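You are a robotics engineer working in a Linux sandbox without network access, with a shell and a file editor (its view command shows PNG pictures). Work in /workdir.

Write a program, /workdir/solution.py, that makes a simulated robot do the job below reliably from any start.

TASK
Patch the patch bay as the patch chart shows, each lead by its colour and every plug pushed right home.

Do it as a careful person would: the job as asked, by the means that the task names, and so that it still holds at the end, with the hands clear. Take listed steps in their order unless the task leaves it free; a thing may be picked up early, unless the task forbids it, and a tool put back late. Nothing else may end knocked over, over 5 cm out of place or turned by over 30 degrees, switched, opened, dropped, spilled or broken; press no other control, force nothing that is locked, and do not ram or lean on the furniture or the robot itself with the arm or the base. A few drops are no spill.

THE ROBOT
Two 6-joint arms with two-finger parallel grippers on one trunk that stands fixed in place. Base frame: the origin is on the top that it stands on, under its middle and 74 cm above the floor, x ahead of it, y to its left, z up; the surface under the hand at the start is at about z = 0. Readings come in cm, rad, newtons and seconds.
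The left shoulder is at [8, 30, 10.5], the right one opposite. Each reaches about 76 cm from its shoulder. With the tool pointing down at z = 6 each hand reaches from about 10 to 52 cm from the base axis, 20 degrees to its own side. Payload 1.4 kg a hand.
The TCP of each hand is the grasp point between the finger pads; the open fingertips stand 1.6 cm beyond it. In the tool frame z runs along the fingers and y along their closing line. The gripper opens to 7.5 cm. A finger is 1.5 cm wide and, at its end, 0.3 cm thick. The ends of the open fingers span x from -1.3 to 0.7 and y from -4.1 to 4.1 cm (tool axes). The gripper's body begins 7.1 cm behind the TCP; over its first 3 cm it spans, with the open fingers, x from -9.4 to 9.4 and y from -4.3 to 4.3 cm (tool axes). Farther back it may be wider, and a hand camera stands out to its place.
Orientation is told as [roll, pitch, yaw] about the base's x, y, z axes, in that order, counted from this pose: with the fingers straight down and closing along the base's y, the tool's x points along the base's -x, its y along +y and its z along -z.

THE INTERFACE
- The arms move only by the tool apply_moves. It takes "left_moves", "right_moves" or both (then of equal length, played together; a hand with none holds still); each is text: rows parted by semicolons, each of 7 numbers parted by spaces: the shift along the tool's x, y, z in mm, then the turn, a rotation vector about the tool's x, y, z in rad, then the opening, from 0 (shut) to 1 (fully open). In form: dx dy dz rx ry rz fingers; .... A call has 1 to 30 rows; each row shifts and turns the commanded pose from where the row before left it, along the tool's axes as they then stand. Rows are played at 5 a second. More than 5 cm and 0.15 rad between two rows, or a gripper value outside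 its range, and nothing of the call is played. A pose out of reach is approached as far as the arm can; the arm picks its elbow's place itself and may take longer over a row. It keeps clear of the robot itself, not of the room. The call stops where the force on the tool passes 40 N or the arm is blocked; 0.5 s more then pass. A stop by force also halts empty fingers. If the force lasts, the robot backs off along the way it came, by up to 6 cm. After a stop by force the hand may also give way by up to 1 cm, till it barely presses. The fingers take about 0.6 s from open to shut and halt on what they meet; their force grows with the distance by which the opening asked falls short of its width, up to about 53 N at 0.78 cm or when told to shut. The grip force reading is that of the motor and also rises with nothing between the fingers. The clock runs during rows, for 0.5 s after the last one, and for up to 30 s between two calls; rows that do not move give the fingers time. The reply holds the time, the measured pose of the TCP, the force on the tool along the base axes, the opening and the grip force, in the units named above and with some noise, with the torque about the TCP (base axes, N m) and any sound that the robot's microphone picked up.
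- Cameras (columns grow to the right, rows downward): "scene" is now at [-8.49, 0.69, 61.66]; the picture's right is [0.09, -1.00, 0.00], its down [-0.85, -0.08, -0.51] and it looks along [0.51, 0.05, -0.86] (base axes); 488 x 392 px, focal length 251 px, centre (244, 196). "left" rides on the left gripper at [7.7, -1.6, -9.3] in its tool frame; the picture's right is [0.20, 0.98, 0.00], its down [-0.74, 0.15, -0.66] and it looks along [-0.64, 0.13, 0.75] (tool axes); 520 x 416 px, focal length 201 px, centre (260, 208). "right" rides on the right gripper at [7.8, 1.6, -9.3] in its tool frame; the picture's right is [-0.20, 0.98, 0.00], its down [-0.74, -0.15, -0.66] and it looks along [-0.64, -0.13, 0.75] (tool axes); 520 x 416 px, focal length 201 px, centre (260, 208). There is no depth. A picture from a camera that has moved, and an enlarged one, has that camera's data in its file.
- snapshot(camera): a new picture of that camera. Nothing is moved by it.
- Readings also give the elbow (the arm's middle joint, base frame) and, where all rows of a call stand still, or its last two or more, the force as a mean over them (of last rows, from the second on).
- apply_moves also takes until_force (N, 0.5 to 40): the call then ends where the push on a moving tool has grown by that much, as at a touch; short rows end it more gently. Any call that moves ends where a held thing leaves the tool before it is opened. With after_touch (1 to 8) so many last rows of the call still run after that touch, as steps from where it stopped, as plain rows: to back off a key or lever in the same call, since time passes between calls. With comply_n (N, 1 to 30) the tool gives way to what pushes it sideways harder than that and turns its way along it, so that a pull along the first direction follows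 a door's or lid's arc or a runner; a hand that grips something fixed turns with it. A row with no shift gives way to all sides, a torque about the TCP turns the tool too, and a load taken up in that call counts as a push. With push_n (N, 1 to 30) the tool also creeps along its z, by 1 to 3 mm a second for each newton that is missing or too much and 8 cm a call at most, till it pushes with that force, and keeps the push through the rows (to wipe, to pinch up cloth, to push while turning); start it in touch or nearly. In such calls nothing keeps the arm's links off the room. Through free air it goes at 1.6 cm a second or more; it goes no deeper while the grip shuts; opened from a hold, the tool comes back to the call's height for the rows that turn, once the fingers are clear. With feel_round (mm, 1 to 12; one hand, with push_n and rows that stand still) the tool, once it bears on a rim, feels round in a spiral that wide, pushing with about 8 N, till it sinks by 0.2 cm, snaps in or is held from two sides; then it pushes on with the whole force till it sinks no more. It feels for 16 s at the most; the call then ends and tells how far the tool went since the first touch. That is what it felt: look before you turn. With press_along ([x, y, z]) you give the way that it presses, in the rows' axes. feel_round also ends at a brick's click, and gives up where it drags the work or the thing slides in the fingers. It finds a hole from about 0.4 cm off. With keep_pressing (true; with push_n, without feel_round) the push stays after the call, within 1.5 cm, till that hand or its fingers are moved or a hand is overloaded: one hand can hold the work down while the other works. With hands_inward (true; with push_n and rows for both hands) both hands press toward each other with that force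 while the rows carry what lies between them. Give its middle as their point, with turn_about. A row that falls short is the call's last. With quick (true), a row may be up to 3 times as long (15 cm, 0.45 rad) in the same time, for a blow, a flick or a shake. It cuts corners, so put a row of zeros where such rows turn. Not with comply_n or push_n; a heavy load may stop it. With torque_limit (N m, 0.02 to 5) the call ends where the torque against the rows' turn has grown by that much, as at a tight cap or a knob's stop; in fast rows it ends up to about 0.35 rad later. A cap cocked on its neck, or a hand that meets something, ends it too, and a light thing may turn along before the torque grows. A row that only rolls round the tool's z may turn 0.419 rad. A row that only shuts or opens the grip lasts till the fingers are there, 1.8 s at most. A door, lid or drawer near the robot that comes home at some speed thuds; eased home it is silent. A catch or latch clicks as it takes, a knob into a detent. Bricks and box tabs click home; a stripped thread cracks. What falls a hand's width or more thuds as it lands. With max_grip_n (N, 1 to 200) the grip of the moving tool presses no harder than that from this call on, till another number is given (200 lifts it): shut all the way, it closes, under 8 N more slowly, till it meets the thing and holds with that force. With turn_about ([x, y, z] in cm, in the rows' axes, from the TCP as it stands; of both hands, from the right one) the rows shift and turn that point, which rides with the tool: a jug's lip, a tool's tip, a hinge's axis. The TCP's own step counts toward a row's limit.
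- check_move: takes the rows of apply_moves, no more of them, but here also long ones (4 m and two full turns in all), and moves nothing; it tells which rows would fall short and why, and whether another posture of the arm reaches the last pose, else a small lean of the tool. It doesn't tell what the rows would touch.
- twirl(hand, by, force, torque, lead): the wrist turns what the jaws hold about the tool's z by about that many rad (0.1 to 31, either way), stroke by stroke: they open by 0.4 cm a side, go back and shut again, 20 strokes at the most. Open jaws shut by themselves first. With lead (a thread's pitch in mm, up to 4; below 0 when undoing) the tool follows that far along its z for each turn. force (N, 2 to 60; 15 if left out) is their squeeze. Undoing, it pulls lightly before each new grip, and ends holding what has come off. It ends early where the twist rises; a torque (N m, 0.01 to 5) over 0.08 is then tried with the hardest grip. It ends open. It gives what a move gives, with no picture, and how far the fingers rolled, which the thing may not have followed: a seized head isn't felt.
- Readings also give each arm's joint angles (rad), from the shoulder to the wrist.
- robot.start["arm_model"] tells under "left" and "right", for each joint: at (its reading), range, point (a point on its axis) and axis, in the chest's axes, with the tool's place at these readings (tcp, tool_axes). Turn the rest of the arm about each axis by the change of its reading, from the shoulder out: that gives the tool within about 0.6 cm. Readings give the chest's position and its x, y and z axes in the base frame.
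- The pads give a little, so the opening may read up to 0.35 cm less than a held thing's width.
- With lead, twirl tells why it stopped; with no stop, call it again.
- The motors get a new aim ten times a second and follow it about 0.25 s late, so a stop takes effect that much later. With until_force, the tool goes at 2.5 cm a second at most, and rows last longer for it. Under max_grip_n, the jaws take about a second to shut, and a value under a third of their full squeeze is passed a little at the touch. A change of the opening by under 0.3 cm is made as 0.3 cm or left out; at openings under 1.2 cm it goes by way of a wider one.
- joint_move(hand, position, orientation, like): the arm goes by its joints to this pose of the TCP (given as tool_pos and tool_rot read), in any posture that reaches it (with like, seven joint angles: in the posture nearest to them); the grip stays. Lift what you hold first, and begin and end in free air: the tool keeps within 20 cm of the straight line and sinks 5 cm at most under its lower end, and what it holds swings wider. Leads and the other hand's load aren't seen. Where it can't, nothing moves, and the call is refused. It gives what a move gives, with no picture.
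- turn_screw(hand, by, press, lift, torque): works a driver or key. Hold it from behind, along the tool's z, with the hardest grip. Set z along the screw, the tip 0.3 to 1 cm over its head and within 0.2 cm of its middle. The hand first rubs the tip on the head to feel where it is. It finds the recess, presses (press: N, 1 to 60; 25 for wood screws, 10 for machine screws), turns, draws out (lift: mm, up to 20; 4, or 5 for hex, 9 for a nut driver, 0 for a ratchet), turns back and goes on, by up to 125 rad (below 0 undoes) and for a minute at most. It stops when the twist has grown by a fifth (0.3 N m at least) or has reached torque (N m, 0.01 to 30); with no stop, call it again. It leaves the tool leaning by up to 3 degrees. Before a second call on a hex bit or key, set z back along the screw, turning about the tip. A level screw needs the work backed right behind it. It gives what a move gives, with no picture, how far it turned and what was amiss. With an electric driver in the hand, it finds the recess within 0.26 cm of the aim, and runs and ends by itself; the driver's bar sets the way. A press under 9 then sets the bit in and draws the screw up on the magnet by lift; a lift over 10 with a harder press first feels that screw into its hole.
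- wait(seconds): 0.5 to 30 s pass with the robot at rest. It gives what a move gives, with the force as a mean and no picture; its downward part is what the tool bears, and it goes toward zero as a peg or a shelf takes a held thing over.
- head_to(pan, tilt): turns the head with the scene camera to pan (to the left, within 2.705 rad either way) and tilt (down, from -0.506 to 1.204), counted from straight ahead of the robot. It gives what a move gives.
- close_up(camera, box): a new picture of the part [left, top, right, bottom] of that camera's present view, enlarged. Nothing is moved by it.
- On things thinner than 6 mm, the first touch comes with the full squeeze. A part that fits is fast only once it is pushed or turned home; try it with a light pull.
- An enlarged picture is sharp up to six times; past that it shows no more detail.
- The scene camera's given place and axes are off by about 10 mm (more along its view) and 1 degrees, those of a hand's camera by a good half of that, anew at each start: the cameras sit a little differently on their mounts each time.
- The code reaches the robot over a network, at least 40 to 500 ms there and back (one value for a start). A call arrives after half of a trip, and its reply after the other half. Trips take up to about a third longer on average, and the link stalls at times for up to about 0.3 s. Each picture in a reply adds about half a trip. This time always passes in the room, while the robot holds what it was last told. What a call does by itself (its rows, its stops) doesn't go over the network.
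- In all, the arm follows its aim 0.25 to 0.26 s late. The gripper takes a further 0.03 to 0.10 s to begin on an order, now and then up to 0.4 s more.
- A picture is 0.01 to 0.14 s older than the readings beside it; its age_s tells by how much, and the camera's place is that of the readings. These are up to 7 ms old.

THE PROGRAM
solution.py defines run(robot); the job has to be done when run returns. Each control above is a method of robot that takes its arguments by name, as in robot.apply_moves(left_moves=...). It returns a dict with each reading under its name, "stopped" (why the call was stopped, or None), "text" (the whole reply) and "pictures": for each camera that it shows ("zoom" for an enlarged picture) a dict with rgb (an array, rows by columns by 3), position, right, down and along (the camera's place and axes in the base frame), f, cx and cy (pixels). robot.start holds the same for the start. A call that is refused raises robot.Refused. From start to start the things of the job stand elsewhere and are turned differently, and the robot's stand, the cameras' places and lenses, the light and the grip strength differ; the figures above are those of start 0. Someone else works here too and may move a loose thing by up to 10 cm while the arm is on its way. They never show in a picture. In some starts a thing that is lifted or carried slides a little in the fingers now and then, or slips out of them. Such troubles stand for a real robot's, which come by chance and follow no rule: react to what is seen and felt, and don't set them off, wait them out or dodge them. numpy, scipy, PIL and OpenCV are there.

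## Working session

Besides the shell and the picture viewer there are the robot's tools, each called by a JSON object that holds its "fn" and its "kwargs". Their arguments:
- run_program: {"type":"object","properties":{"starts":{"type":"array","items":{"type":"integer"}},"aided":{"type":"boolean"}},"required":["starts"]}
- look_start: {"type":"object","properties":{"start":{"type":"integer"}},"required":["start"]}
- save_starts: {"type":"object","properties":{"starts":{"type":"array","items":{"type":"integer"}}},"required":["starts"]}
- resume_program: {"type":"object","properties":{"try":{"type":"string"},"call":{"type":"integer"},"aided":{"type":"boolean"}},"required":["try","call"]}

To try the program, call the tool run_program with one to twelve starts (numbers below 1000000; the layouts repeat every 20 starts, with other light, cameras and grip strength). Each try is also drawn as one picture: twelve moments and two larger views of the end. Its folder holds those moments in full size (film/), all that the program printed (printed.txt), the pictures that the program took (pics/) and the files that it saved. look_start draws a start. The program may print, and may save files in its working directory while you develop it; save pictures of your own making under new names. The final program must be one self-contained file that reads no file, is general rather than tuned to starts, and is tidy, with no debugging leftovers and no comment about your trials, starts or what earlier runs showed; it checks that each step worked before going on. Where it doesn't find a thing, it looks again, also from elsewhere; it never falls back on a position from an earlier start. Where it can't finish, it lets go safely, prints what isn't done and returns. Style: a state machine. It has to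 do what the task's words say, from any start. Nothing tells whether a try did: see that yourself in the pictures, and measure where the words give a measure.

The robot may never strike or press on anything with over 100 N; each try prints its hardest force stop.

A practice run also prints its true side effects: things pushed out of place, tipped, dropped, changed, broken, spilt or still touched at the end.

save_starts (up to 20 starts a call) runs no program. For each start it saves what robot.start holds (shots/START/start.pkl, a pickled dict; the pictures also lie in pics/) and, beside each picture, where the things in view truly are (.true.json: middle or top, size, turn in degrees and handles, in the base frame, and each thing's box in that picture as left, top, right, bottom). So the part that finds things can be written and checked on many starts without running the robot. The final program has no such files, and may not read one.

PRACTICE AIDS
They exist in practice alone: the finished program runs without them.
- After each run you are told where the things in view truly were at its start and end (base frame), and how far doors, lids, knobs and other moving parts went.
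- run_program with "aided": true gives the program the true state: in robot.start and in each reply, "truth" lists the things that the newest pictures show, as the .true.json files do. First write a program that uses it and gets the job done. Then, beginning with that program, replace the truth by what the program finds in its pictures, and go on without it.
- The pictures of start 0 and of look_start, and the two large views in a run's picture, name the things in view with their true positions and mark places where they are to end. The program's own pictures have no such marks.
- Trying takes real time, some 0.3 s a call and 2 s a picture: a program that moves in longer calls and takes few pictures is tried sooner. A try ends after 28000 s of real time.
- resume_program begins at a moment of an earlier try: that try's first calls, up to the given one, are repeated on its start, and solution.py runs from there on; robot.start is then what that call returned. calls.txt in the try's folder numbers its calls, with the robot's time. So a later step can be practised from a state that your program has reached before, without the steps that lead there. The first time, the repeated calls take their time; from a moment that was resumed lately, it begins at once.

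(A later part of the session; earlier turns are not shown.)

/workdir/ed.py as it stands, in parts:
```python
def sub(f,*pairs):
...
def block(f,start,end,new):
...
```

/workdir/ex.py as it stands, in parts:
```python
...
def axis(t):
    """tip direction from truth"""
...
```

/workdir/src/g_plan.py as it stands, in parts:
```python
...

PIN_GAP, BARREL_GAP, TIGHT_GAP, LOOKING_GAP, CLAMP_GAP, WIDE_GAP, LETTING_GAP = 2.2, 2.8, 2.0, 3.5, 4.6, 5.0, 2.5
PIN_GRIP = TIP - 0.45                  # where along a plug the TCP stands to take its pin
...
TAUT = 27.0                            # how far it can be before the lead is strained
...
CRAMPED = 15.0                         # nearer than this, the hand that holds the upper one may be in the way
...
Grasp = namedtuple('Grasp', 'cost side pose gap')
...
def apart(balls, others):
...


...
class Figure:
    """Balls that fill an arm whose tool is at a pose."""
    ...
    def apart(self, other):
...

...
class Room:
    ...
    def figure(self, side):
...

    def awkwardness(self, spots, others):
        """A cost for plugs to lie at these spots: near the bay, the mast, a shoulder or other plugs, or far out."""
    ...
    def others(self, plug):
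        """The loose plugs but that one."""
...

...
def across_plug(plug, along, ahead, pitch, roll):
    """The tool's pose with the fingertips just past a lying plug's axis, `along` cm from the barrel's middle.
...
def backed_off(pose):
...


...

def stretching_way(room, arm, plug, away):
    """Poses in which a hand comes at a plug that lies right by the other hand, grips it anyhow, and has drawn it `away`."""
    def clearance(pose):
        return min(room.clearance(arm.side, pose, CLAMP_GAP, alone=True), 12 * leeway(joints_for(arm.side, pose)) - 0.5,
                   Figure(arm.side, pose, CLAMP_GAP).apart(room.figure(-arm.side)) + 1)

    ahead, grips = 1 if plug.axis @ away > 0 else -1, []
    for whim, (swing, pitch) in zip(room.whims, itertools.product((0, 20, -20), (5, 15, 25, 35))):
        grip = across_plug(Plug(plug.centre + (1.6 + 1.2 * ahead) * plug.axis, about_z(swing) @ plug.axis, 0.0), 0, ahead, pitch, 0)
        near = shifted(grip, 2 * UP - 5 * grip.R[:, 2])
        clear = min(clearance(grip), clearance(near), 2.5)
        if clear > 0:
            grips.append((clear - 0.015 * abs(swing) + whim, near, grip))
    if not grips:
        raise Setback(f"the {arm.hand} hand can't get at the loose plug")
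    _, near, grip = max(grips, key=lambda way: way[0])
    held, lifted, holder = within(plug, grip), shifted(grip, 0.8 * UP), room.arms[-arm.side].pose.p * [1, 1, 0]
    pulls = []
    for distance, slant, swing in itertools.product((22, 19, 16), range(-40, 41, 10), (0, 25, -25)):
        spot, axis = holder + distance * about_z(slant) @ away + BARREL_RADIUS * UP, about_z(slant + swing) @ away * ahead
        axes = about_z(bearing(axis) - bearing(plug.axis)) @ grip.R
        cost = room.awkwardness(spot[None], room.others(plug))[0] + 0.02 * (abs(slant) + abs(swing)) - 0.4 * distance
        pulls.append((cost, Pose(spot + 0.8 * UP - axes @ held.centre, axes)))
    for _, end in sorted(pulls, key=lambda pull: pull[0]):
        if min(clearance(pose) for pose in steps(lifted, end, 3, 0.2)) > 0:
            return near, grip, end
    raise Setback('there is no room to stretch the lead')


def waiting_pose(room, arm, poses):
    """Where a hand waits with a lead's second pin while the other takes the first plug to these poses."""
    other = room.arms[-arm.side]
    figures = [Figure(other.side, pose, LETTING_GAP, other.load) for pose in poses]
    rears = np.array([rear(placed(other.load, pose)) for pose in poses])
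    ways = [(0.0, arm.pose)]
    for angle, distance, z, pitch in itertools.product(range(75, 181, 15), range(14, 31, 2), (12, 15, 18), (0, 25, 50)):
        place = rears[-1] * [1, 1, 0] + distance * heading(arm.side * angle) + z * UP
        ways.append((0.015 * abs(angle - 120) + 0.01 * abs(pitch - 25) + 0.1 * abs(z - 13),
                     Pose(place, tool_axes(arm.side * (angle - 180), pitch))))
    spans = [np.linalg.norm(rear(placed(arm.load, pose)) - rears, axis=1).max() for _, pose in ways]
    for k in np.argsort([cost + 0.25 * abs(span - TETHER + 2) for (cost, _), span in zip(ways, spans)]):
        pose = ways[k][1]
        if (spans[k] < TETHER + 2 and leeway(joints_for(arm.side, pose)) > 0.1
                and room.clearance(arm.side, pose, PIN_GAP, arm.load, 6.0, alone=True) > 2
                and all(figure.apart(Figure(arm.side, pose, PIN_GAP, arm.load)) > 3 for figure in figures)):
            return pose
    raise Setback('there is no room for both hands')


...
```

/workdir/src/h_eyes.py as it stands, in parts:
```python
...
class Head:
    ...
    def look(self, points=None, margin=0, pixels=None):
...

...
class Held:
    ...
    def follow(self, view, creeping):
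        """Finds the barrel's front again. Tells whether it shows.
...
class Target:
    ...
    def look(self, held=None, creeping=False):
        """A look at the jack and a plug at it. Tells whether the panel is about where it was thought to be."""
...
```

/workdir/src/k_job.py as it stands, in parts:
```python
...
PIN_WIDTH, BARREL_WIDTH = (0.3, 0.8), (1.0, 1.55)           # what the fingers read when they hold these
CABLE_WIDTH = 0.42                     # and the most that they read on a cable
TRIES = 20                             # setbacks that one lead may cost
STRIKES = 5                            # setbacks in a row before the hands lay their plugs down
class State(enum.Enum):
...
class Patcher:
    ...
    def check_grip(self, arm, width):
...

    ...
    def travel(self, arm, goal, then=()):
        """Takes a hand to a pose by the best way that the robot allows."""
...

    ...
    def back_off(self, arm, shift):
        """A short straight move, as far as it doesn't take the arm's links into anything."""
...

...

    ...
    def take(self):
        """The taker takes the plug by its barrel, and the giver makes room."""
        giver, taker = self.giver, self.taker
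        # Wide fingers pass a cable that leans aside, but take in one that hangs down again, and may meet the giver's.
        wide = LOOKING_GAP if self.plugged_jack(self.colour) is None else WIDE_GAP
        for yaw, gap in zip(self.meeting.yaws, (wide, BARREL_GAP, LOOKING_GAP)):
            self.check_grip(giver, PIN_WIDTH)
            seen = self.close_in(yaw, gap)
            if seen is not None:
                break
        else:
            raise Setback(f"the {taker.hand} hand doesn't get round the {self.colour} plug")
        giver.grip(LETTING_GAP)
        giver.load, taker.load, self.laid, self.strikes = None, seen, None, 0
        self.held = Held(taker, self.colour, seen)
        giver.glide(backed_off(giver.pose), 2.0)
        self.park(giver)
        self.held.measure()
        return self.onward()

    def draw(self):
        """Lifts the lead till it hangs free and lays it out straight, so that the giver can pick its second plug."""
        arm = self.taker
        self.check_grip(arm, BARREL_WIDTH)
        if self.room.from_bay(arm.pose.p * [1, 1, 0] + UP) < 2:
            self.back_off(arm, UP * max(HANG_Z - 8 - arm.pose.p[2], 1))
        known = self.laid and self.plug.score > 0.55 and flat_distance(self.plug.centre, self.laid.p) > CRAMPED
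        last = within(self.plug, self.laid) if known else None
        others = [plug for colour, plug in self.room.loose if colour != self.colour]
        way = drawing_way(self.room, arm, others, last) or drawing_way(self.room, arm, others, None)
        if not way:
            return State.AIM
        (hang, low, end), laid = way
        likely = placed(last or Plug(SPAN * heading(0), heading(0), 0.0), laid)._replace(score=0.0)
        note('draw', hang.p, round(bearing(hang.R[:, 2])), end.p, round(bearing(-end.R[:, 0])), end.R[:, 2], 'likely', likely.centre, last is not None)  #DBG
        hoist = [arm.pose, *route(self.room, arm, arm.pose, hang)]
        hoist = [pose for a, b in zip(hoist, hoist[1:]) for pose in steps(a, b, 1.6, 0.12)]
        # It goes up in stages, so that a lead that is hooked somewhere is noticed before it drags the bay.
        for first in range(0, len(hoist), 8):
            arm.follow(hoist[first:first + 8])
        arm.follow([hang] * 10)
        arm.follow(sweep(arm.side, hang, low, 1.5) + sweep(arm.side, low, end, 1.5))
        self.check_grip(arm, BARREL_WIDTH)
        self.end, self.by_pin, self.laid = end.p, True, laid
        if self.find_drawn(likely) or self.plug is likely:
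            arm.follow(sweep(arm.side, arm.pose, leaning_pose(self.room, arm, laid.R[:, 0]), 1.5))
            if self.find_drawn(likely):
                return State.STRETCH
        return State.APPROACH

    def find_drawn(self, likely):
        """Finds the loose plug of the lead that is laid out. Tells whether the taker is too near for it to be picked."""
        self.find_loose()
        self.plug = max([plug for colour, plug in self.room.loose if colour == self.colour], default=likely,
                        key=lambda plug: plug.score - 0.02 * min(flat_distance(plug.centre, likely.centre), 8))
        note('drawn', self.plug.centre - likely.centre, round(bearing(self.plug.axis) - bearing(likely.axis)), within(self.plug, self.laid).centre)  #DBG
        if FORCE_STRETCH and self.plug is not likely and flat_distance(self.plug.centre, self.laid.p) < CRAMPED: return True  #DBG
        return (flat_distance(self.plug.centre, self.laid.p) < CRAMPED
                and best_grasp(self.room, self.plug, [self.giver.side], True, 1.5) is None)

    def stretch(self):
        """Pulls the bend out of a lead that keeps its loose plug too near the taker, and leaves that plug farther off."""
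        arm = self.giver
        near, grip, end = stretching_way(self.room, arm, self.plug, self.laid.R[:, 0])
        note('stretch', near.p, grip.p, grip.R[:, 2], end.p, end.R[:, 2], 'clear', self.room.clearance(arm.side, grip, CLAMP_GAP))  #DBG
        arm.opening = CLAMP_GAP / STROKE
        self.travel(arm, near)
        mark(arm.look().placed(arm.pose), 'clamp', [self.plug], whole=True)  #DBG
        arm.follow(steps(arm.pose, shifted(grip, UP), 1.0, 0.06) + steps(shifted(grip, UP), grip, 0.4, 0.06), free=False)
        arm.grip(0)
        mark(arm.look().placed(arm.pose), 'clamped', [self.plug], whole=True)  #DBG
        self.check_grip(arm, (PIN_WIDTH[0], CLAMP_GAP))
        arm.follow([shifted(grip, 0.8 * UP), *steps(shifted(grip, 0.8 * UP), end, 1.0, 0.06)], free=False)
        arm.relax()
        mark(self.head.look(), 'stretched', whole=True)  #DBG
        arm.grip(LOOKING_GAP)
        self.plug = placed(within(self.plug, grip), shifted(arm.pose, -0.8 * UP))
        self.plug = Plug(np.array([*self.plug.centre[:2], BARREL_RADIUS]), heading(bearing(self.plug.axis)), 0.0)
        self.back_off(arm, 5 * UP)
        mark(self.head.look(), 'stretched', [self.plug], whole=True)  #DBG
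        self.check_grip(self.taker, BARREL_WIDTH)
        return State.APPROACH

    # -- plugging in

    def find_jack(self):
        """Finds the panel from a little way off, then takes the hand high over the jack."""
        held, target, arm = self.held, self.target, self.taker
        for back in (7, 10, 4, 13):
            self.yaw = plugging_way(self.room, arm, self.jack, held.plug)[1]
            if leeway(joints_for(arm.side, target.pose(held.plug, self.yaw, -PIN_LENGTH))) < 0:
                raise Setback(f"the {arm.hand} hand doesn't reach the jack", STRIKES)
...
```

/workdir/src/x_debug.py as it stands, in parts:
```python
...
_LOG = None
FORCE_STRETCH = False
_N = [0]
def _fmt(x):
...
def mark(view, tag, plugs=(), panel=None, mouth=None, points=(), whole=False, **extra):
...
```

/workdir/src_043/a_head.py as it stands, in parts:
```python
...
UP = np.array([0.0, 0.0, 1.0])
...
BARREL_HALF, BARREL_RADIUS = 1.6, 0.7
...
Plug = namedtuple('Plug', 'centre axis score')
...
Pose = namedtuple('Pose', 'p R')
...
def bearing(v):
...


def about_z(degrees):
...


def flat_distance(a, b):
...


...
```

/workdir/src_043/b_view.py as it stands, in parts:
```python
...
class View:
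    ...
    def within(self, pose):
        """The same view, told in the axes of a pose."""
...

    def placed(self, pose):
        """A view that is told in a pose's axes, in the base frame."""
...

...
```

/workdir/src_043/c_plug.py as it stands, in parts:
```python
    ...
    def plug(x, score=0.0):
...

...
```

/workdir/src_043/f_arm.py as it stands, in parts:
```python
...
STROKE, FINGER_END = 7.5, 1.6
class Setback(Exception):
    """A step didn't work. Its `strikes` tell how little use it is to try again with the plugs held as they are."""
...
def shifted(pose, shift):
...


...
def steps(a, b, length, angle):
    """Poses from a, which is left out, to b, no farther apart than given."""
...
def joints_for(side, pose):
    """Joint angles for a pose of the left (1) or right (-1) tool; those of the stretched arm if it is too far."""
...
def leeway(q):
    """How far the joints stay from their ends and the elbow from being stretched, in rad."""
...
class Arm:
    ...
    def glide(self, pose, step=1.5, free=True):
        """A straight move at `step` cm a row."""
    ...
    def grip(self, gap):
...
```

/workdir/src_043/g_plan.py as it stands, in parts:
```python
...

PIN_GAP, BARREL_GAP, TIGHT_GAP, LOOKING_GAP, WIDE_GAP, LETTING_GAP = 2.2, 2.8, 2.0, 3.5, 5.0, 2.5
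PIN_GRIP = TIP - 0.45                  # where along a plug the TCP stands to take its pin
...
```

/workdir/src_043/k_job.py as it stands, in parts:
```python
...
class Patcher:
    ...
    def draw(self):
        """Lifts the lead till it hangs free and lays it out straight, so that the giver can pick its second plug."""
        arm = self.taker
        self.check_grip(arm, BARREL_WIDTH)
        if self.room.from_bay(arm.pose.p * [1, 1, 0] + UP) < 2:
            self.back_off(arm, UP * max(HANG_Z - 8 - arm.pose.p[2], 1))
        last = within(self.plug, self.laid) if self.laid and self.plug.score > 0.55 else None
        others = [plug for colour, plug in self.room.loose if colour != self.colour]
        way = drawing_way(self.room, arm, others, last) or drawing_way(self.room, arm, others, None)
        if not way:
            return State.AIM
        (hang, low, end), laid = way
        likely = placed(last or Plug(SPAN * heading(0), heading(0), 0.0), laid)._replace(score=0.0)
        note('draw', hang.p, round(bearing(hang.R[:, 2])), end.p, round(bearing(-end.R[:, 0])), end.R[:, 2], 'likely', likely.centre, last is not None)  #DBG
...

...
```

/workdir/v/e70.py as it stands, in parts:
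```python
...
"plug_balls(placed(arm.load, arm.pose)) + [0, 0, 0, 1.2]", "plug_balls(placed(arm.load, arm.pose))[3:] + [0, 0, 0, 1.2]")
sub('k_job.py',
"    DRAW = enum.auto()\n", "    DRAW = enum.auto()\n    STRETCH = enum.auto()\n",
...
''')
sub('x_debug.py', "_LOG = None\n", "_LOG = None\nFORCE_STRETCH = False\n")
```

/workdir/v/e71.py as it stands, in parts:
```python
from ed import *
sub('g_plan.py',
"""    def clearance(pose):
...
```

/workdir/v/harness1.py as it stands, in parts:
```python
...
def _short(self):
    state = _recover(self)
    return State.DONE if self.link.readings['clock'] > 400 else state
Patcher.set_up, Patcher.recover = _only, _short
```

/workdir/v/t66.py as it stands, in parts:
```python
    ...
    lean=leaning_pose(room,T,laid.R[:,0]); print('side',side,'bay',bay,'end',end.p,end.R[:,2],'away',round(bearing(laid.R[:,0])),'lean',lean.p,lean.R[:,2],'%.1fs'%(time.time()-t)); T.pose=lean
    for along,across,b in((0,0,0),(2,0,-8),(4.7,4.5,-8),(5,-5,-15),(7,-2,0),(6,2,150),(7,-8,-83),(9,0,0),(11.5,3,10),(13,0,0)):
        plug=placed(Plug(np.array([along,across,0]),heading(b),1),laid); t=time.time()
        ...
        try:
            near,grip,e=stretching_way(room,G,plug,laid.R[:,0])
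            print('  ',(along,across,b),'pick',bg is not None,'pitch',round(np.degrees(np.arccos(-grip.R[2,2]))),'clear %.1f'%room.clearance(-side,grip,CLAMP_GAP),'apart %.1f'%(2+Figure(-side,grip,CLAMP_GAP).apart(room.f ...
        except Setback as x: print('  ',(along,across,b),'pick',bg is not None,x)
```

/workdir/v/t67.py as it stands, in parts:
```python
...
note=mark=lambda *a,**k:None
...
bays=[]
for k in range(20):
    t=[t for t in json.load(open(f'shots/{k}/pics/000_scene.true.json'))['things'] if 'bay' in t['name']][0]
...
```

View /workdir/v/a.png

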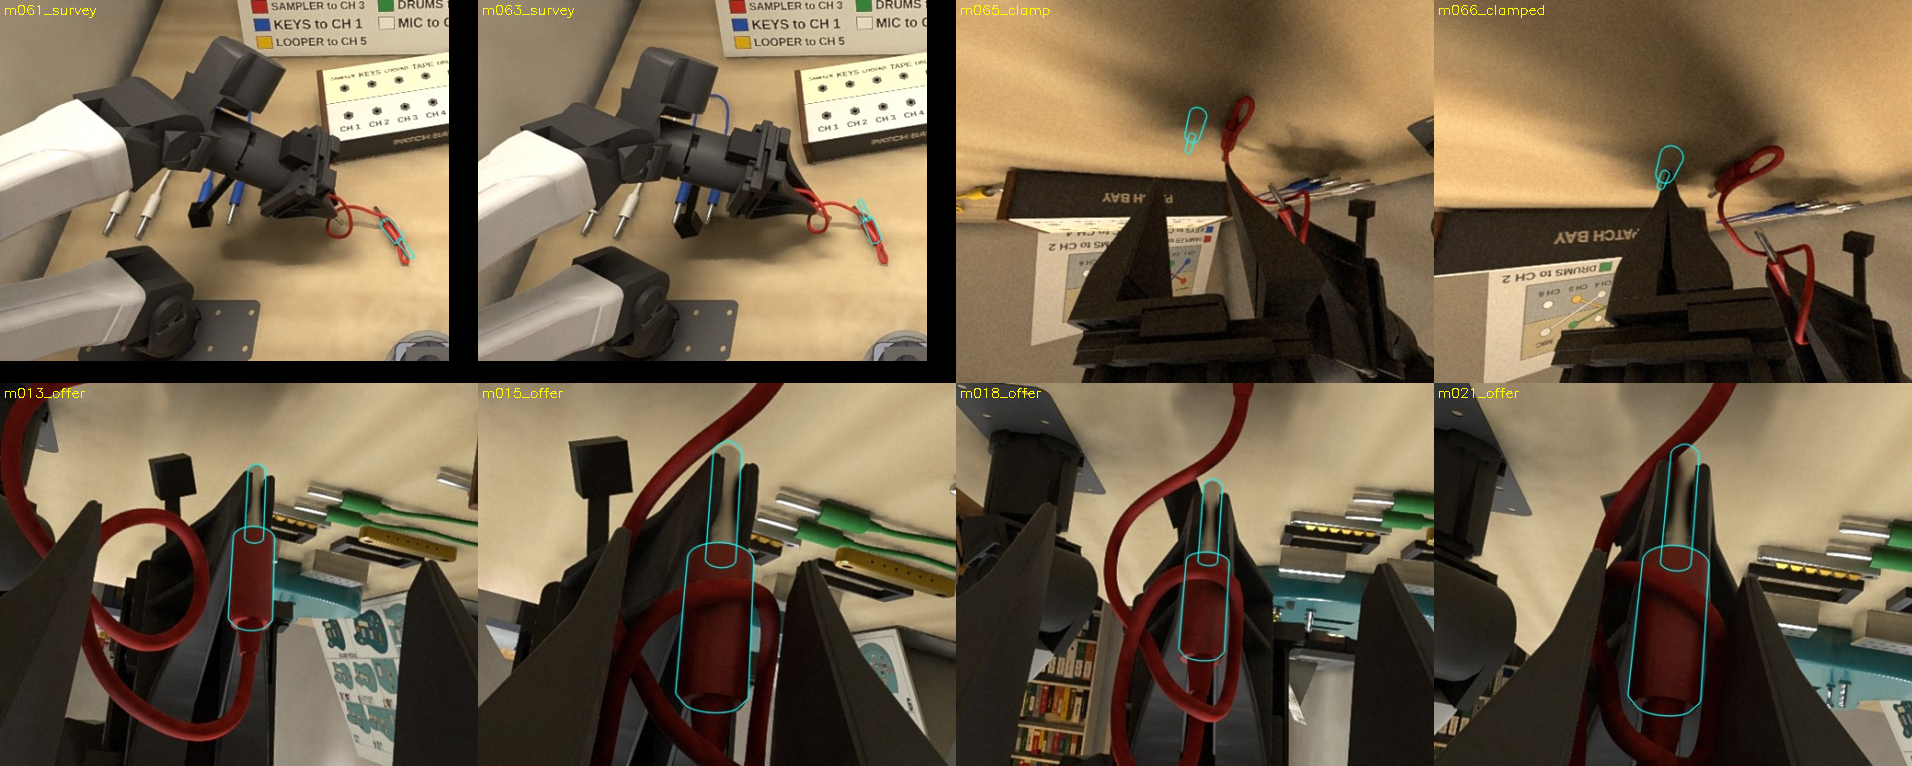

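```bash
cd /workdir && cat > v/e72.py <<'E'
from ed import *
block('g_plan.py', "def stretching_way(", "def waiting_pose(",
'''def clamping_way(room, side, plug, away):
    """How a hand gets hold, anyhow, of a plug that lies right by the other one, which it leans `away` from."""
    ahead, other, grasps = 1 if plug.axis @ away > 0 else -1, room.figure(-side), []
    for whim, (gap, swing, pitch) in zip(room.whims, itertools.product((6.5, 4.2), (0, 20, -20, 40, -40), (5, 15, 25, 35))):
        pose = across_plug(Plug(plug.centre + (1.6 + 1.2 * ahead) * plug.axis, about_z(swing) @ plug.axis, 0.0), 0, ahead, pitch, 0)
        clear = min(min(room.clearance(side, stop, gap, alone=True), Figure(side, stop, gap).apart(other) + 1,
                        12 * leeway(joints_for(side, stop)) - 0.5) for stop in (pose, backed_off(pose)))
        if clear > 0:
            grasps.append(Grasp(0.025 * abs(swing) - 0.3 * gap - min(clear, 2) + whim, side, pose, gap))
    if not grasps:
        raise Setback('the loose plug is too near the other hand')
    return min(grasps, key=lambda grasp: grasp.cost)


def stretching_way(room, grasp, plug, away):
    """Poses in which a hand that has got hold of that plug has pulled its lead straight, and has eased off again."""
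    def clearance(pose):
        return min(room.clearance(grasp.side, pose, 1.3) + 1, 12 * leeway(joints_for(grasp.side, pose)))

    held, holder, ways = within(plug, grasp.pose), room.arms[-grasp.side].pose.p * [1, 1, 0] + BARREL_RADIUS * UP, []
    for distance, slant, swing in itertools.product((TAUT - 2.5, TAUT - 5, TAUT - 8), range(-40, 41, 10), (0, 25, -25, 50, -50)):
        spots = holder + np.outer([distance, CRAMPED + 1], about_z(slant) @ away)
        axes = about_z(bearing(away) + slant + swing - bearing(-plug.axis if held.axis[0] < 0 else plug.axis)) @ grasp.pose.R
        cost = room.awkwardness(spots, room.others(plug)).mean() + 0.02 * (abs(slant) + abs(swing)) - 0.6 * distance
        ways.append((cost, [Pose(spot + lift * UP - axes @ held.centre, axes) for spot, lift in zip(spots, (1.0, 0.3))]))
    for _, (far, back) in sorted(ways, key=lambda way: way[0]):
        if min(clearance(pose) for pose in (*steps(grasp.pose, far, 3, 0.2), back)) > 0.5:
            return far, back
    raise Setback('there is no room to stretch the lead')


''')
sub('g_plan.py', "LOOKING_GAP, CLAMP_GAP, WIDE_GAP, LETTING_GAP = 2.2, 2.8, 2.0, 3.5, 4.6, 5.0, 2.5", "LOOKING_GAP, WIDE_GAP, LETTING_GAP = 2.2, 2.8, 2.0, 3.5, 5.0, 2.5")
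sub('k_job.py',
"        known = self.laid and self.plug.score > 0.55 and flat_distance(self.plug.centre, self.laid.p) > CRAMPED\n"
"        last = within(self.plug, self.laid) if known else None\n",
"        last = within(self.plug, self.laid) if self.laid and self.plug.score > 0.55 else None\n",
"        if FORCE_STRETCH and self.plug is not likely and flat_distance(self.plug.centre, self.laid.p) < CRAMPED: return True  #DBG\n", "",
"""            raise Setback(f"the {taker.hand} hand doesn't get round the {self.colour} plug")""",
"""            raise Setback(f"the {taker.hand} hand doesn't get round the {self.colour} plug", 2)""",
"TRIES = 20 ", "TRIES = 26 ")
sub('x_debug.py', "FORCE_STRETCH = False\n", "")
block('k_job.py', "    def stretch(self):", "    # -- plugging in",
'''    def stretch(self):
        """Pulls the bend out of a lead that keeps its loose plug too near the taker."""
        arm, away = self.giver, self.laid.R[:, 0]
        grasp = clamping_way(self.room, arm.side, self.plug, away)
        far, back = stretching_way(self.room, grasp, self.plug, away)
        note('stretch', grasp.gap, grasp.pose.p, grasp.pose.R[:, 2], far.p, back.p, far.R[:, 2], 'clear', self.room.clearance(arm.side, grasp.pose, grasp.gap))  #DBG
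        arm.opening, above = grasp.gap / STROKE, shifted(grasp.pose, UP)
        self.travel(arm, backed_off(grasp.pose))
        mark(arm.look().placed(arm.pose), 'clamp', [self.plug], whole=True)  #DBG
        arm.follow(steps(arm.pose, above, 1.0, 0.06) + steps(above, shifted(grasp.pose, -0.2 * UP), 0.4, 0.06), free=False)
        arm.grip(0)
        self.check_grip(arm, (PIN_WIDTH[0], grasp.gap))
        arm.follow([above, *steps(above, far, 1.0, 0.06), *[far] * 15], free=False)
        mark(self.head.look(np.array([[10, -20, 0], [30, 20, 0]])), 'stretched', whole=True)  #DBG
        arm.glide(back, 0.8, free=False)
        arm.grip(LOOKING_GAP)
        left = placed(within(self.plug, grasp.pose), back)
        self.back_off(arm, 6 * UP + 4 * away)
        self.check_grip(self.taker, BARREL_WIDTH)
        if self.find_drawn(Plug(left.centre - 0.3 * UP, left.axis, 0.0)) and self.plug.score:
            raise Setback(f'the {self.colour} lead springs back')
        return State.APPROACH

''')
E
PYTHONPATH=. python3 v/e72.py && ./build.sh && python3 - <<'E'
s=open('/workdir/v/t66.py').read()
i=s.index("            near,grip,e="); j=s.index("        except Setback")
s=s[:i]+"""            g=clamping_way(room,-side,plug,laid.R[:,0]); far,back=stretching_way(room,g,plug,laid.R[:,0]); grip=g.pose
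            print('  ',(along,across,b),'pick',bg is not None,'gap',g.gap,'pitch',round(np.degrees(np.arccos(-grip.R[2,2]))),'apart %.1f'%(2+Figure(-side,grip,g.gap).apart(room.figure(side))),'end',*within(placed(within(plug,grip),far),laid)[:2],'%.1fs'%(time.time()-t))
"""+s[j:]
s=s.replace("(13,0,0))","(6,-5,-45),(7.5,0,112))")
open('/workdir/v/t66.py','w').write(s)
s=open('/workdir/v/t67.py').read()
i=s.index("for k in range(20):"); j=s.index("V={")
s=s[:i]+"""found={}
for d in sorted(glob.glob('runs/04*_start*'))+sorted(glob.glob('runs/03*_start*')):
    try: l=[l for l in open(d+'/log.txt') if l.startswith('scene bay')][1]
    except Exception: continue
    found.setdefault(int(d.split('start')[1].split('_')[0])%20,(*np.array(l.split('[')[1].split(']')[0].split(),float)[:2],float(l.split(']')[1].split()[0])))
bays=[found[k] for k in sorted(found)]; print(sorted(found),flush=True)
"""+s[j:]
open('/workdir/v/t67.py','w').write(s)
E
python3 v/t66.py | cut -c1-130
```

```text
side 1 bay (37.3, 3.3, 12) end [24.   12.35  7.74] [ 0.   -0.71 -0.71] away -105 lean [24.   12.35  9.24] [-0.23 -0.85 -0.47] 1.7s
   (0, 0, 0) pick False the loose plug is too near the other hand
   (2, 0, -8) pick False gap 6.5 pitch 35 apart 2.0 end [23.79  4.16  1.  ] [0.98 0.17 0.  ] 0.1s
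   (4.7, 4.5, -8) pick False gap 6.5 pitch 35 apart 1.8 end [23.79  4.16  1.  ] [0.98 0.17 0.  ] 0.1s
   (5, -5, -15) pick False gap 6.5 pitch 25 apart 3.7 end [23.79  4.16  1.  ] [0.98 0.17 0.  ] 0.1s
   (7, -2, 0) pick False gap 6.5 pitch 25 apart 4.7 end [23.79  4.16  1.  ] [ 0.98  0.17 -0.  ] 0.1s
   (6, 2, 150) pick False gap 6.5 pitch 35 apart 1.4 end [24.16 -0.09  1.  ] [-1. -0.  0.] 0.1s
   (7, -8, -83) pick True gap 6.5 pitch 15 apart 3.7 end [18.71 10.91  1.  ] [ 0.94 -0.34 -0.  ] 1.0s
   (9, 0, 0) pick True gap 6.5 pitch 15 apart 4.4 end [24.16 -0.09  1.  ] [1. 0. 0.] 0.1s
   (11.5, 3, 10) pick True gap 6.5 pitch 15 apart 7.0 end [24.16 -0.09  1.  ] [ 1. -0.  0.] 0.1s
   (6, -5, -45) pick False gap 6.5 pitch 25 apart 3.5 end [24.16 -0.09  1.  ] [ 1. -0.  0.] 0.1s
   (7.5, 0, 112) pick False gap 6.5 pitch 35 apart 2.6 end [24.16 -0.09  1.  ] [-1. -0.  0.] 0.1s
side 1 bay (28.9, -2.4, -1.4) end [20.   18.35  7.74] [ 0.   -0.71 -0.71] away -105 lean [20.   18.35  9.24] [-0.   -0.88 -0.47] 0
   (0, 0, 0) pick False the loose plug is too near the other hand
   (2, 0, -8) pick False gap 4.2 pitch 35 apart 1.7 end [24.16 -0.09  1.  ] [0.91 0.42 0.  ] 0.1s
   (4.7, 4.5, -8) pick False the loose plug is too near the other hand
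   (5, -5, -15) pick False there is no room to stretch the lead
   (7, -2, 0) pick False gap 6.5 pitch 25 apart 4.5 end [24.16 -0.09  1.  ] [ 1.  0. -0.] 0.1s
   (6, 2, 150) pick False the loose plug is too near the other hand
   (7, -8, -83) pick True there is no room to stretch the lead
   (9, 0, 0) pick False gap 4.2 pitch 25 apart 6.4 end [24.16 -0.09  1.  ] [ 1.  0. -0.] 0.1s
   (11.5, 3, 10) pick False the loose plug is too near the other hand
   (6, -5, -45) pick False there is no room to stretch the lead
   (7.5, 0, 112) pick False gap 4.2 pitch 35 apart 1.3 end [21.32  3.73  1.  ] [-0.98 -0.17  0.  ] 0.4s
side -1 bay (33, 5, -10) end [16.   -9.35  7.74] [ 0.    0.71 -0.71] away 90 lean [16.   -9.35  9.24] [ 0.    0.88 -0.47] 0.3s
   (0, 0, 0) pick False the loose plug is too near the other hand
   (2, 0, -8) pick False gap 6.5 pitch 35 apart 2.0 end [23.77 -4.25  1.  ] [ 0.98 -0.17  0.  ] 0.1s
   (4.7, 4.5, -8) pick False gap 6.5 pitch 25 apart 1.8 end [23.77 -4.25  1.  ] [ 0.98 -0.17 -0.  ] 0.1s
   (5, -5, -15) pick False the loose plug is too near the other hand
   (7, -2, 0) pick False gap 6.5 pitch 25 apart 4.7 end [23.77 -4.25  1.  ] [ 0.98 -0.17 -0.  ] 0.1s
   (6, 2, 150) pick False gap 6.5 pitch 35 apart 1.4 end [23.77 -4.25  1.  ] [-0.82  0.57 -0.  ] 0.1s
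   (7, -8, -83) pick False the loose plug is too near the other hand
   (9, 0, 0) pick True gap 6.5 pitch 15 apart 4.4 end [23.77 -4.25  1.  ] [ 0.98 -0.17  0.  ] 0.1s
   (11.5, 3, 10) pick True gap 6.5 pitch 15 apart 7.1 end [23.77 -4.25  1.  ] [ 0.98 -0.17  0.  ] 0.1s
   (6, -5, -45) pick False gap 4.2 pitch 5 apart 1.0 end [23.77 -4.25  1.  ] [ 0.98 -0.17 -0.  ] 0.1s
   (7.5, 0, 112) pick False gap 6.5 pitch 35 apart 2.6 end [23.77 -4.25  1.  ] [-0.82  0.57 -0.  ] 0.1s
side -1 bay (27, 0, 15) end [ 21.85 -27.32   7.74] [ 0.3   0.64 -0.71] away 105 lean [ 21.85 -27.32   9.24] [ 0.18  0.68 -0.71] 1.
   (0, 0, 0) pick False the loose plug is too near the other hand
   (2, 0, -8) pick False the loose plug is too near the other hand
   (4.7, 4.5, -8) pick False gap 6.5 pitch 35 apart 1.5 end [24.23  0.23  1.  ] [ 1. -0.  0.] 0.1s
   (5, -5, -15) pick False the loose plug is too near the other hand
   (7, -2, 0) pick False the loose plug is too near the other hand
   (6, 2, 150) pick False gap 6.5 pitch 35 apart 1.3 end [24.23  0.23  1.  ] [-1.  0.  0.] 0.1s
   (7, -8, -83) pick False the loose plug is too near the other hand
   (9, 0, 0) pick False gap 4.2 pitch 25 apart 4.2 end [24.23  0.23  1.  ] [ 1. -0. -0.] 0.1s
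   (11.5, 3, 10) pick False gap 6.5 pitch 25 apart 5.5 end [24.23  0.23  1.  ] [ 1. -0. -0.] 0.1s
   (6, -5, -45) pick False gap 6.5 pitch 15 apart 2.1 end [20.4   7.75  1.  ] [0.71 0.71 0.  ] 0.3s
   (7.5, 0, 112) pick False the loose plug is too near the other hand
```

```bash
cd /workdir && PYTHONPATH=. python3 - <<'E'
from ed import *
sub('k_job.py', "left.axis, 0.0)) and self.plug.score:", "left.axis, 0.0)):")
E
sed -i '/FORCE_STRETCH/d; s/> 400 else/> 520 else/; s/((37.35, 3.28, 11.9), \[.green.\]), //' v/harness1.py && ./build.sh v/harness1.py && tail -18 solution.py; nohup nice -n 19 python3 v/t67.py > v/t67.out 2>&1 &
sleep 15; cat /workdir/v/t67.out
```

```text
                     tone=log_colours(view.rgb[:9, :9])[2, 2] - view.logs[2, 2], plugs=plain(plugs), panel=plain(panel), **{k: plain(v) for k, v in extra.items()}), open('m%03d_%s.pkl' % (_N[0], tag), 'wb'))
    cv2.imwrite('m%03d_%s.jpg' % (_N[0], tag), im, [cv2.IMWRITE_JPEG_QUALITY, 88]); note('  pic', _N[0], tag)


_CASES = [((33.38, .41, 14.6), ['green']), ((37.94, -.06, 11.5), ['green']), ((31.7, .39, -16.4), ['blue']),
          ((29.21, 1.8, -1.3), ['white']), ((28.92, -2.44, -1.4), ['yellow']), ((37.46, -2.9, -6.6), ['green'])]
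_set_up, _recover = Patcher.set_up, Patcher.recover
def _only(self):
    state = _set_up(self)
    here = np.array([*self.room.bay.p[:2], bearing(self.room.bay.R[:, 0])])
    d, colours = min((np.abs(here - c).max(), col) for c, col in _CASES)
    colours = colours if d < 0.15 else ['red']
    self.chart = {c: self.chart[c] for c in colours}
    return state
def _short(self):
    state = _recover(self)
    return State.DONE if self.link.readings['clock'] > 520 else state
Patcher.set_up, Patcher.recover = _only, _short
77
65 [  22.21    1.55   -1.23 -170.19] [ 3.07  4.03 18.79 15.74] [[1.   0.34 0.23 0.06]
 [0.34 1.   0.57 0.11]
 [0.23 0.57 1.   0.06]
 [0.06 0.11 0.06 1.  ]]
[0, 1, 2, 3, 4, 5, 6, 7, 8, 9, 10, 11, 12, 13, 14, 15, 16, 17, 18, 19]
```

{"fn": "run_program", "kwargs": {"starts": [108,128,148,168,188,208,136]}}

```text
start 108: the program ran to its end; ended at 545 s after 285 calls; force stops 2, the hardest at 40 N; side effects: pb red a is still touched; pb red lead is still touched; picture: runs/045_start108/film.png
truly, at the start (base frame, cm): red lead middle [46.2, 27.2, 0.6]; red plug middle [39.2, 26.7, 0.7], turned -83.0 degrees; red plug middle [39.7, 22.4, 0.7], turned -83.0 degrees; blue lead middle [33.8, 29.0, 0.3]; blue plug middle [22.6, 30.2, 0.7], turned -92.0 degrees; blue plug middle [22.4, 25.8, 0.7], turned -92.0 degrees; yellow lead middle [50.9, -23.9, 0.6]; yellow plug middle [41.9, -17.2, 0.8], turned 48.0 degrees; yellow plug middle [39.7, -22.4, 0.7], turned 86.0 degrees; green lead middle [45.0, -32.7, 0.3]; green plug middle [33.4, -31.0, 0.7], turned -88.0 degrees; green plug middle [33.8, -35.4, 0.7], turned -88.0 degrees; white lead middle [32.2, 37.8, 0.3]; tailpiece middle [43.1, -39.0, 0.7], turned -90.0 degrees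; guitar bridge middle [30.5, -39.0, 0.7], turned -90.0 degrees; pickup ring middle [42.7, -45.3, 0.5], turned -90.0 degrees
truly, at the end (base frame, cm): red lead middle [18.7, 10.0, 4.6]; red plug middle [20.3, 8.4, 7.7], turned -5.0 degrees; red plug middle [14.3, 9.9, 0.7], turned 80.0 degrees; blue lead middle [33.9, 29.1, 0.3]; blue plug middle [23.0, 30.2, 0.7], turned -93.0 degrees; blue plug middle [22.2, 25.7, 0.7], turned -85.0 degrees; yellow lead middle [50.9, -23.9, 0.6]; yellow plug middle [41.9, -17.2, 0.8], turned 48.0 degrees; yellow plug middle [39.7, -22.4, 0.7], turned 86.0 degrees; green lead middle [45.0, -32.7, 0.3]; green plug middle [33.4, -31.0, 0.7], turned -88.0 degrees; green plug middle [33.8, -35.4, 0.7], turned -88.0 degrees; white lead middle [32.2, 37.8, 0.3]; white plug middle [21.2, 41.4, 0.7], turned -97.0 degrees; white plug middle [20.6, 37.1, 0.7], turned -97.0 degrees; patch bay middle [37.4, 1.3, 3.0], turned -79.0 degrees
Chart (back jack, front jack): {'red': (1, 3), 'blue': (2, 1), 'yellow': (3, 5), 'green': (5, 2), 'white': (6, 4)}
TAKE: the left hand doesn't get round the red plug
DRAW: a move was cut short: stopped in row 11 (left hand): the force on the tool passed its limit at 40 N (the readings are from after the stop); the commanded pose is now the measured one
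STRETCH: the right hand hasn't got the red plug: its fingers are 0.0 cm apart
STRETCH: the right hand hasn't got the red plug: its fingers are 0.0 cm apart
STRETCH: a move was cut short: stopped in row 14 (right hand): the held thing left the tool; the commanded pose is now the measured one
APPROACH: the red plug isn't where it was seen
RECOVER: something holds the left hand back
STRETCH: the loose plug is too near the other hand
STRETCH: the loose plug is too near the other hand
STRETCH: the loose plug is too near the other hand
STRETCH: the loose plug is too near the other hand
Not done: red in back jack 1, red in front jack 3

start 128: the program ran to its end; ended at 283 s after 179 calls; force stops 0; side effects: none; picture: runs/045_start128/film.png
truly, at the start (base frame, cm): red lead middle [46.2, 27.2, 0.6]; red plug middle [39.2, 26.7, 0.7], turned -83.0 degrees; red plug middle [39.7, 22.4, 0.7], turned -83.0 degrees; blue lead middle [33.8, 29.0, 0.3]; blue plug middle [22.6, 30.2, 0.7], turned -92.0 degrees; blue plug middle [22.4, 25.8, 0.7], turned -92.0 degrees; yellow lead middle [50.9, -23.9, 0.6]; yellow plug middle [41.9, -17.2, 0.8], turned 48.0 degrees; yellow plug middle [39.7, -22.4, 0.7], turned 86.0 degrees; green lead middle [45.0, -32.7, 0.3]; green plug middle [33.4, -31.0, 0.7], turned -88.0 degrees; green plug middle [33.8, -35.4, 0.7], turned -88.0 degrees; white lead middle [32.2, 37.8, 0.3]; white plug middle [20.6, 37.1, 0.7], turned -97.0 degrees; tailpiece middle [43.1, -39.0, 0.7], turned -90.0 degrees; guitar bridge middle [30.5, -39.0, 0.7], turned -90.0 degrees
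truly, at the end (base frame, cm): red lead middle [39.1, 6.8, 9.2]; red plug middle [34.5, 2.8, 6.4], turned -165.0 degrees; red plug middle [37.8, 11.6, 6.4], turned 70.0 degrees; blue lead middle [33.9, 28.9, 0.3]; blue plug middle [22.9, 30.2, 0.7], turned -93.0 degrees; blue plug middle [22.3, 25.7, 0.7], turned -87.0 degrees; yellow lead middle [50.9, -23.9, 0.6]; yellow plug middle [41.9, -17.2, 0.8], turned 48.0 degrees; yellow plug middle [39.7, -22.4, 0.7], turned 86.0 degrees; green lead middle [45.0, -32.7, 0.3]; green plug middle [33.4, -31.0, 0.7], turned -88.0 degrees; green plug middle [33.8, -35.4, 0.7], turned -88.0 degrees; white lead middle [32.2, 37.8, 0.3]; white plug middle [21.2, 41.4, 0.7], turned -97.0 degrees; white plug middle [20.6, 37.1, 0.7], turned -97.0 degrees; guitar bridge middle [30.5, -39.0, 0.7], turned -90.0 degrees
Chart (back jack, front jack): {'red': (1, 3), 'blue': (2, 1), 'yellow': (3, 5), 'green': (5, 2), 'white': (6, 4)}
All leads are patched.

start 148: the program ran to its end; ended at 522 s after 289 calls; force stops 0; side effects: pb red b is still touched; pb red lead is still touched; picture: runs/045_start148/film.png
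truly, at the start (base frame, cm): red lead middle [46.2, 27.2, 0.6]; red plug middle [39.2, 26.7, 0.7], turned -83.0 degrees; red plug middle [39.7, 22.4, 0.7], turned -83.0 degrees; blue lead middle [33.8, 29.0, 0.3]; blue plug middle [22.6, 30.2, 0.7], turned -92.0 degrees; blue plug middle [22.4, 25.8, 0.7], turned -92.0 degrees; yellow lead middle [50.9, -23.9, 0.6]; yellow plug middle [41.9, -17.2, 0.8], turned 48.0 degrees; yellow plug middle [39.7, -22.4, 0.7], turned 86.0 degrees; green lead middle [45.0, -32.7, 0.3]; green plug middle [33.4, -31.0, 0.7], turned -88.0 degrees; green plug middle [33.8, -35.4, 0.7], turned -88.0 degrees; white lead middle [32.2, 37.8, 0.3]; tailpiece middle [43.1, -39.0, 0.7], turned -90.0 degrees; guitar bridge middle [30.5, -39.0, 0.7], turned -90.0 degrees; pickup ring middle [42.7, -45.3, 0.5], turned -90.0 degrees
truly, at the end (base frame, cm): red lead middle [16.1, -9.3, 8.7]; red plug middle [18.7, -8.9, 1.3], turned 166.0 degrees; red plug middle [15.8, -11.4, 7.9], turned -171.0 degrees; blue lead middle [33.9, 28.7, 0.3]; blue plug middle [22.6, 30.2, 0.7], turned -92.0 degrees; blue plug middle [22.4, 25.8, 0.7], turned -93.0 degrees; yellow lead middle [50.9, -23.9, 0.6]; yellow plug middle [41.9, -17.2, 0.8], turned 48.0 degrees; yellow plug middle [39.7, -22.4, 0.7], turned 86.0 degrees; green lead middle [45.0, -32.7, 0.3]; green plug middle [33.4, -31.0, 0.7], turned -88.0 degrees; green plug middle [33.8, -35.4, 0.7], turned -88.0 degrees; white lead middle [32.2, 37.8, 0.3]; white plug middle [21.2, 41.4, 0.7], turned -97.0 degrees; white plug middle [20.6, 37.1, 0.7], turned -97.0 degrees; patch bay middle [37.4, 1.3, 3.0], turned -79.0 degrees
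Chart (back jack, front jack): {'red': (1, 3), 'blue': (2, 1), 'yellow': (3, 5), 'green': (5, 2), 'white': (6, 4)}
STRETCH: the loose plug is too near the other hand
STRETCH: the loose plug is too near the other hand
STRETCH: the loose plug is too near the other hand
STRETCH: the loose plug is too near the other hand
STRETCH: the loose plug is too near the other hand
STRETCH: the loose plug is too near the other hand
STRETCH: the loose plug is too near the other hand
STRETCH: the loose plug is too near the other hand
STRETCH: the loose plug is too near the other hand
STRETCH: the loose plug is too near the other hand
STRETCH: the loose plug is too near the other hand
STRETCH: the loose plug is too near the other hand
STRETCH: the loose plug is too near the other hand
Not done: red in back jack 1, red in front jack 3

start 168: the program ran to its end; ended at 532 s after 266 calls; force stops 0; side effects: pb red a is still touched; pb red lead is still touched; picture: runs/045_start168/film.png
truly, at the start (base frame, cm): red lead middle [46.2, 27.2, 0.6]; red plug middle [39.2, 26.7, 0.7], turned -83.0 degrees; red plug middle [39.7, 22.4, 0.7], turned -83.0 degrees; blue lead middle [33.8, 29.0, 0.3]; blue plug middle [22.6, 30.2, 0.7], turned -92.0 degrees; blue plug middle [22.4, 25.8, 0.7], turned -92.0 degrees; yellow lead middle [50.9, -23.9, 0.6]; yellow plug middle [41.9, -17.2, 0.8], turned 48.0 degrees; yellow plug middle [39.7, -22.4, 0.7], turned 86.0 degrees; green lead middle [45.0, -32.7, 0.3]; green plug middle [33.4, -31.0, 0.7], turned -88.0 degrees; green plug middle [33.8, -35.4, 0.7], turned -88.0 degrees; white lead middle [32.2, 37.8, 0.3]; tailpiece middle [43.1, -39.0, 0.7], turned -90.0 degrees; guitar bridge middle [30.5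, -39.0, 0.7], turned -90.0 degrees; pickup ring middle [42.7, -45.3, 0.5], turned -90.0 degrees
truly, at the end (base frame, cm): red lead middle [21.9, 15.8, 5.3]; red plug middle [22.3, 11.1, 7.3], turned 179.0 degrees; red plug middle [18.8, 11.2, 0.7], turned 176.0 degrees; blue lead middle [34.2, 29.0, 0.3]; blue plug middle [23.4, 30.3, 0.7], turned -92.0 degrees; blue plug middle [22.3, 25.7, 0.7], turned -85.0 degrees; yellow lead middle [50.9, -23.9, 0.6]; yellow plug middle [41.9, -17.2, 0.8], turned 48.0 degrees; yellow plug middle [39.7, -22.4, 0.7], turned 86.0 degrees; green lead middle [45.0, -32.7, 0.3]; green plug middle [33.4, -31.0, 0.7], turned -88.0 degrees; green plug middle [33.8, -35.4, 0.7], turned -88.0 degrees; white lead middle [32.2, 37.8, 0.3]; white plug middle [21.2, 41.4, 0.7], turned -97.0 degrees; white plug middle [20.6, 37.1, 0.7], turned -97.0 degrees; patch bay middle [37.4, 1.3, 3.0], turned -79.0 degrees
Chart (back jack, front jack): {'red': (1, 3), 'blue': (2, 1), 'yellow': (3, 5), 'green': (5, 2), 'white': (6, 4)}
STRETCH: the right hand hasn't got the red plug: its fingers are 0.0 cm apart
STRETCH: the loose plug is too near the other hand
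STRETCH: the red lead springs back
STRETCH: the right hand hasn't got the red plug: its fingers are 0.0 cm apart
APPROACH: the red plug lies where the right hand cannot take it
STRETCH: the loose plug is too near the other hand
STRETCH: the loose plug is too near the other hand
STRETCH: the loose plug is too near the other hand
STRETCH: the loose plug is too near the other hand
Not done: red in back jack 1, red in front jack 3

start 188: the program ran to its end; ended at 235 s after 167 calls; force stops 0; side effects: none; picture: runs/045_start188/film.png
truly, at the start (base frame, cm): red lead middle [46.2, 27.2, 0.6]; red plug middle [39.2, 26.7, 0.7], turned -83.0 degrees; red plug middle [39.7, 22.4, 0.7], turned -83.0 degrees; blue lead middle [33.8, 29.0, 0.3]; blue plug middle [22.6, 30.2, 0.7], turned -92.0 degrees; blue plug middle [22.4, 25.8, 0.7], turned -92.0 degrees; yellow lead middle [50.9, -23.9, 0.6]; yellow plug middle [41.9, -17.2, 0.8], turned 48.0 degrees; yellow plug middle [39.7, -22.4, 0.7], turned 86.0 degrees; green lead middle [45.0, -32.7, 0.3]; green plug middle [33.4, -31.0, 0.7], turned -88.0 degrees; green plug middle [33.8, -35.4, 0.7], turned -88.0 degrees; white lead middle [32.2, 37.8, 0.3]; white plug middle [20.6, 37.1, 0.7], turned -97.0 degrees; tailpiece middle [43.1, -39.0, 0.7], turned -90.0 degrees; guitar bridge middle [30.5, -39.0, 0.7], turned -90.0 degrees
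truly, at the end (base frame, cm): red lead middle [37.5, 7.2, 10.1]; red plug middle [34.5, 2.8, 6.4], turned 111.0 degrees; red plug middle [37.8, 11.6, 6.4], turned -128.0 degrees; blue lead middle [33.9, 28.7, 0.3]; blue plug middle [22.6, 30.2, 0.7], turned -92.0 degrees; blue plug middle [22.4, 25.8, 0.7], turned -94.0 degrees; yellow lead middle [50.9, -23.9, 0.6]; yellow plug middle [41.9, -17.2, 0.8], turned 48.0 degrees; yellow plug middle [39.7, -22.4, 0.7], turned 86.0 degrees; green lead middle [45.0, -32.7, 0.3]; green plug middle [33.4, -31.0, 0.7], turned -88.0 degrees; green plug middle [33.8, -35.4, 0.7], turned -88.0 degrees; white lead middle [32.2, 37.8, 0.3]; white plug middle [21.2, 41.4, 0.7], turned -97.0 degrees; white plug middle [20.6, 37.1, 0.7], turned -97.0 degrees; guitar bridge middle [30.5, -39.0, 0.7], turned -90.0 degrees
Chart (back jack, front jack): {'red': (1, 3), 'blue': (2, 1), 'yellow': (3, 5), 'green': (5, 2), 'white': (6, 4)}
All leads are patched.

start 208: the program ran to its end; ended at 276 s after 198 calls; force stops 0; side effects: none; picture: runs/045_start208/film.png
truly, at the start (base frame, cm): red lead middle [46.2, 27.2, 0.6]; red plug middle [39.2, 26.7, 0.7], turned -83.0 degrees; red plug middle [39.7, 22.4, 0.7], turned -83.0 degrees; blue lead middle [33.8, 29.0, 0.3]; blue plug middle [22.6, 30.2, 0.7], turned -92.0 degrees; blue plug middle [22.4, 25.8, 0.7], turned -92.0 degrees; yellow lead middle [50.9, -23.9, 0.6]; yellow plug middle [41.9, -17.2, 0.8], turned 48.0 degrees; yellow plug middle [39.7, -22.4, 0.7], turned 86.0 degrees; green lead middle [45.0, -32.7, 0.3]; green plug middle [33.4, -31.0, 0.7], turned -88.0 degrees; green plug middle [33.8, -35.4, 0.7], turned -88.0 degrees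; white lead middle [32.2, 37.8, 0.3]; tailpiece middle [43.1, -39.0, 0.7], turned -90.0 degrees; guitar bridge middle [30.5, -39.0, 0.7], turned -90.0 degrees; pickup ring middle [42.7, -45.3, 0.5], turned -90.0 degrees
truly, at the end (base frame, cm): red lead middle [37.0, 7.7, 9.4]; red plug middle [34.5, 2.8, 6.4], turned -121.0 degrees; red plug middle [37.8, 11.6, 6.4], turned 90.0 degrees; blue lead middle [34.2, 29.0, 0.3]; blue plug middle [23.4, 30.3, 0.7], turned -92.0 degrees; blue plug middle [22.3, 25.8, 0.7], turned -87.0 degrees; yellow lead middle [50.9, -23.9, 0.6]; yellow plug middle [41.9, -17.2, 0.8], turned 48.0 degrees; yellow plug middle [39.7, -22.4, 0.7], turned 86.0 degrees; green lead middle [45.0, -32.7, 0.3]; green plug middle [33.4, -31.0, 0.7], turned -88.0 degrees; green plug middle [33.8, -35.4, 0.7], turned -88.0 degrees; white lead middle [32.2, 37.8, 0.3]; white plug middle [21.2, 41.4, 0.7], turned -97.0 degrees; white plug middle [20.6, 37.1, 0.7], turned -97.0 degrees; guitar bridge middle [30.5, -39.0, 0.7], turned -90.0 degrees
Chart (back jack, front jack): {'red': (1, 3), 'blue': (2, 1), 'yellow': (3, 5), 'green': (5, 2), 'white': (6, 4)}
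PICK: the red plug lies where the right hand cannot take it
All leads are patched.

start 136: the program ran to its end; ended at 194 s after 132 calls; force stops 1, the hardest at 40 N; side effects: none; picture: runs/045_start136/film.png
truly, at the start (base frame, cm): red lead middle [49.3, 16.3, 0.3]; red plug middle [41.6, 19.8, 0.7], turned -115.0 degrees; red plug middle [39.8, 15.8, 0.7], turned -115.0 degrees; blue lead middle [39.4, 19.4, 0.3]; blue plug middle [28.5, 23.6, 0.7], turned -100.0 degrees; blue plug middle [27.8, 19.2, 0.7], turned -100.0 degrees; yellow lead middle [50.9, -27.1, 0.3]; yellow plug middle [39.5, -24.7, 0.7], turned -91.0 degrees; yellow plug middle [39.4, -29.1, 0.7], turned -91.0 degrees; green lead middle [37.3, -25.4, 0.3]; green plug middle [26.0, -27.9, 0.7], turned -67.0 degrees; green plug middle [27.8, -32.0, 0.7], turned -67.0 degrees; white lead middle [27.9, 30.6, 0.3]; white plug middle [17.3, 35.1, 0.7], turned -102.0 degrees; white plug middle [16.4, 30.9, 0.7], turned -102.0 degrees; tailpiece middle [43.1, -44.0, 0.7], turned -90.0 degrees
truly, at the end (base frame, cm): red lead middle [49.3, 16.3, 0.3]; red plug middle [41.6, 19.8, 0.7], turned -115.0 degrees; red plug middle [39.8, 15.8, 0.7], turned -115.0 degrees; blue lead middle [39.4, 19.4, 0.3]; blue plug middle [28.5, 23.6, 0.7], turned -100.0 degrees; blue plug middle [27.8, 19.2, 0.7], turned -100.0 degrees; yellow lead middle [34.5, -3.5, 10.8]; yellow plug middle [26.7, -7.8, 6.4], turned -4.0 degrees; yellow plug middle [31.7, 0.2, 6.4], turned 56.0 degrees; green lead middle [37.2, -25.4, 0.3]; green plug middle [26.0, -27.9, 0.7], turned -66.0 degrees; green plug middle [27.4, -31.6, 0.7], turned -69.0 degrees; white lead middle [27.9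, 30.6, 0.3]; white plug middle [17.3, 35.1, 0.7], turned -102.0 degrees; white plug middle [16.4, 30.9, 0.7], turned -102.0 degrees; guitar bridge middle [30.5, -44.0, 0.7], turned -90.0 degrees
Chart (back jack, front jack): {'red': (1, 3), 'blue': (2, 1), 'yellow': (3, 5), 'green': (5, 2), 'white': (6, 4)}
All leads are patched.
```

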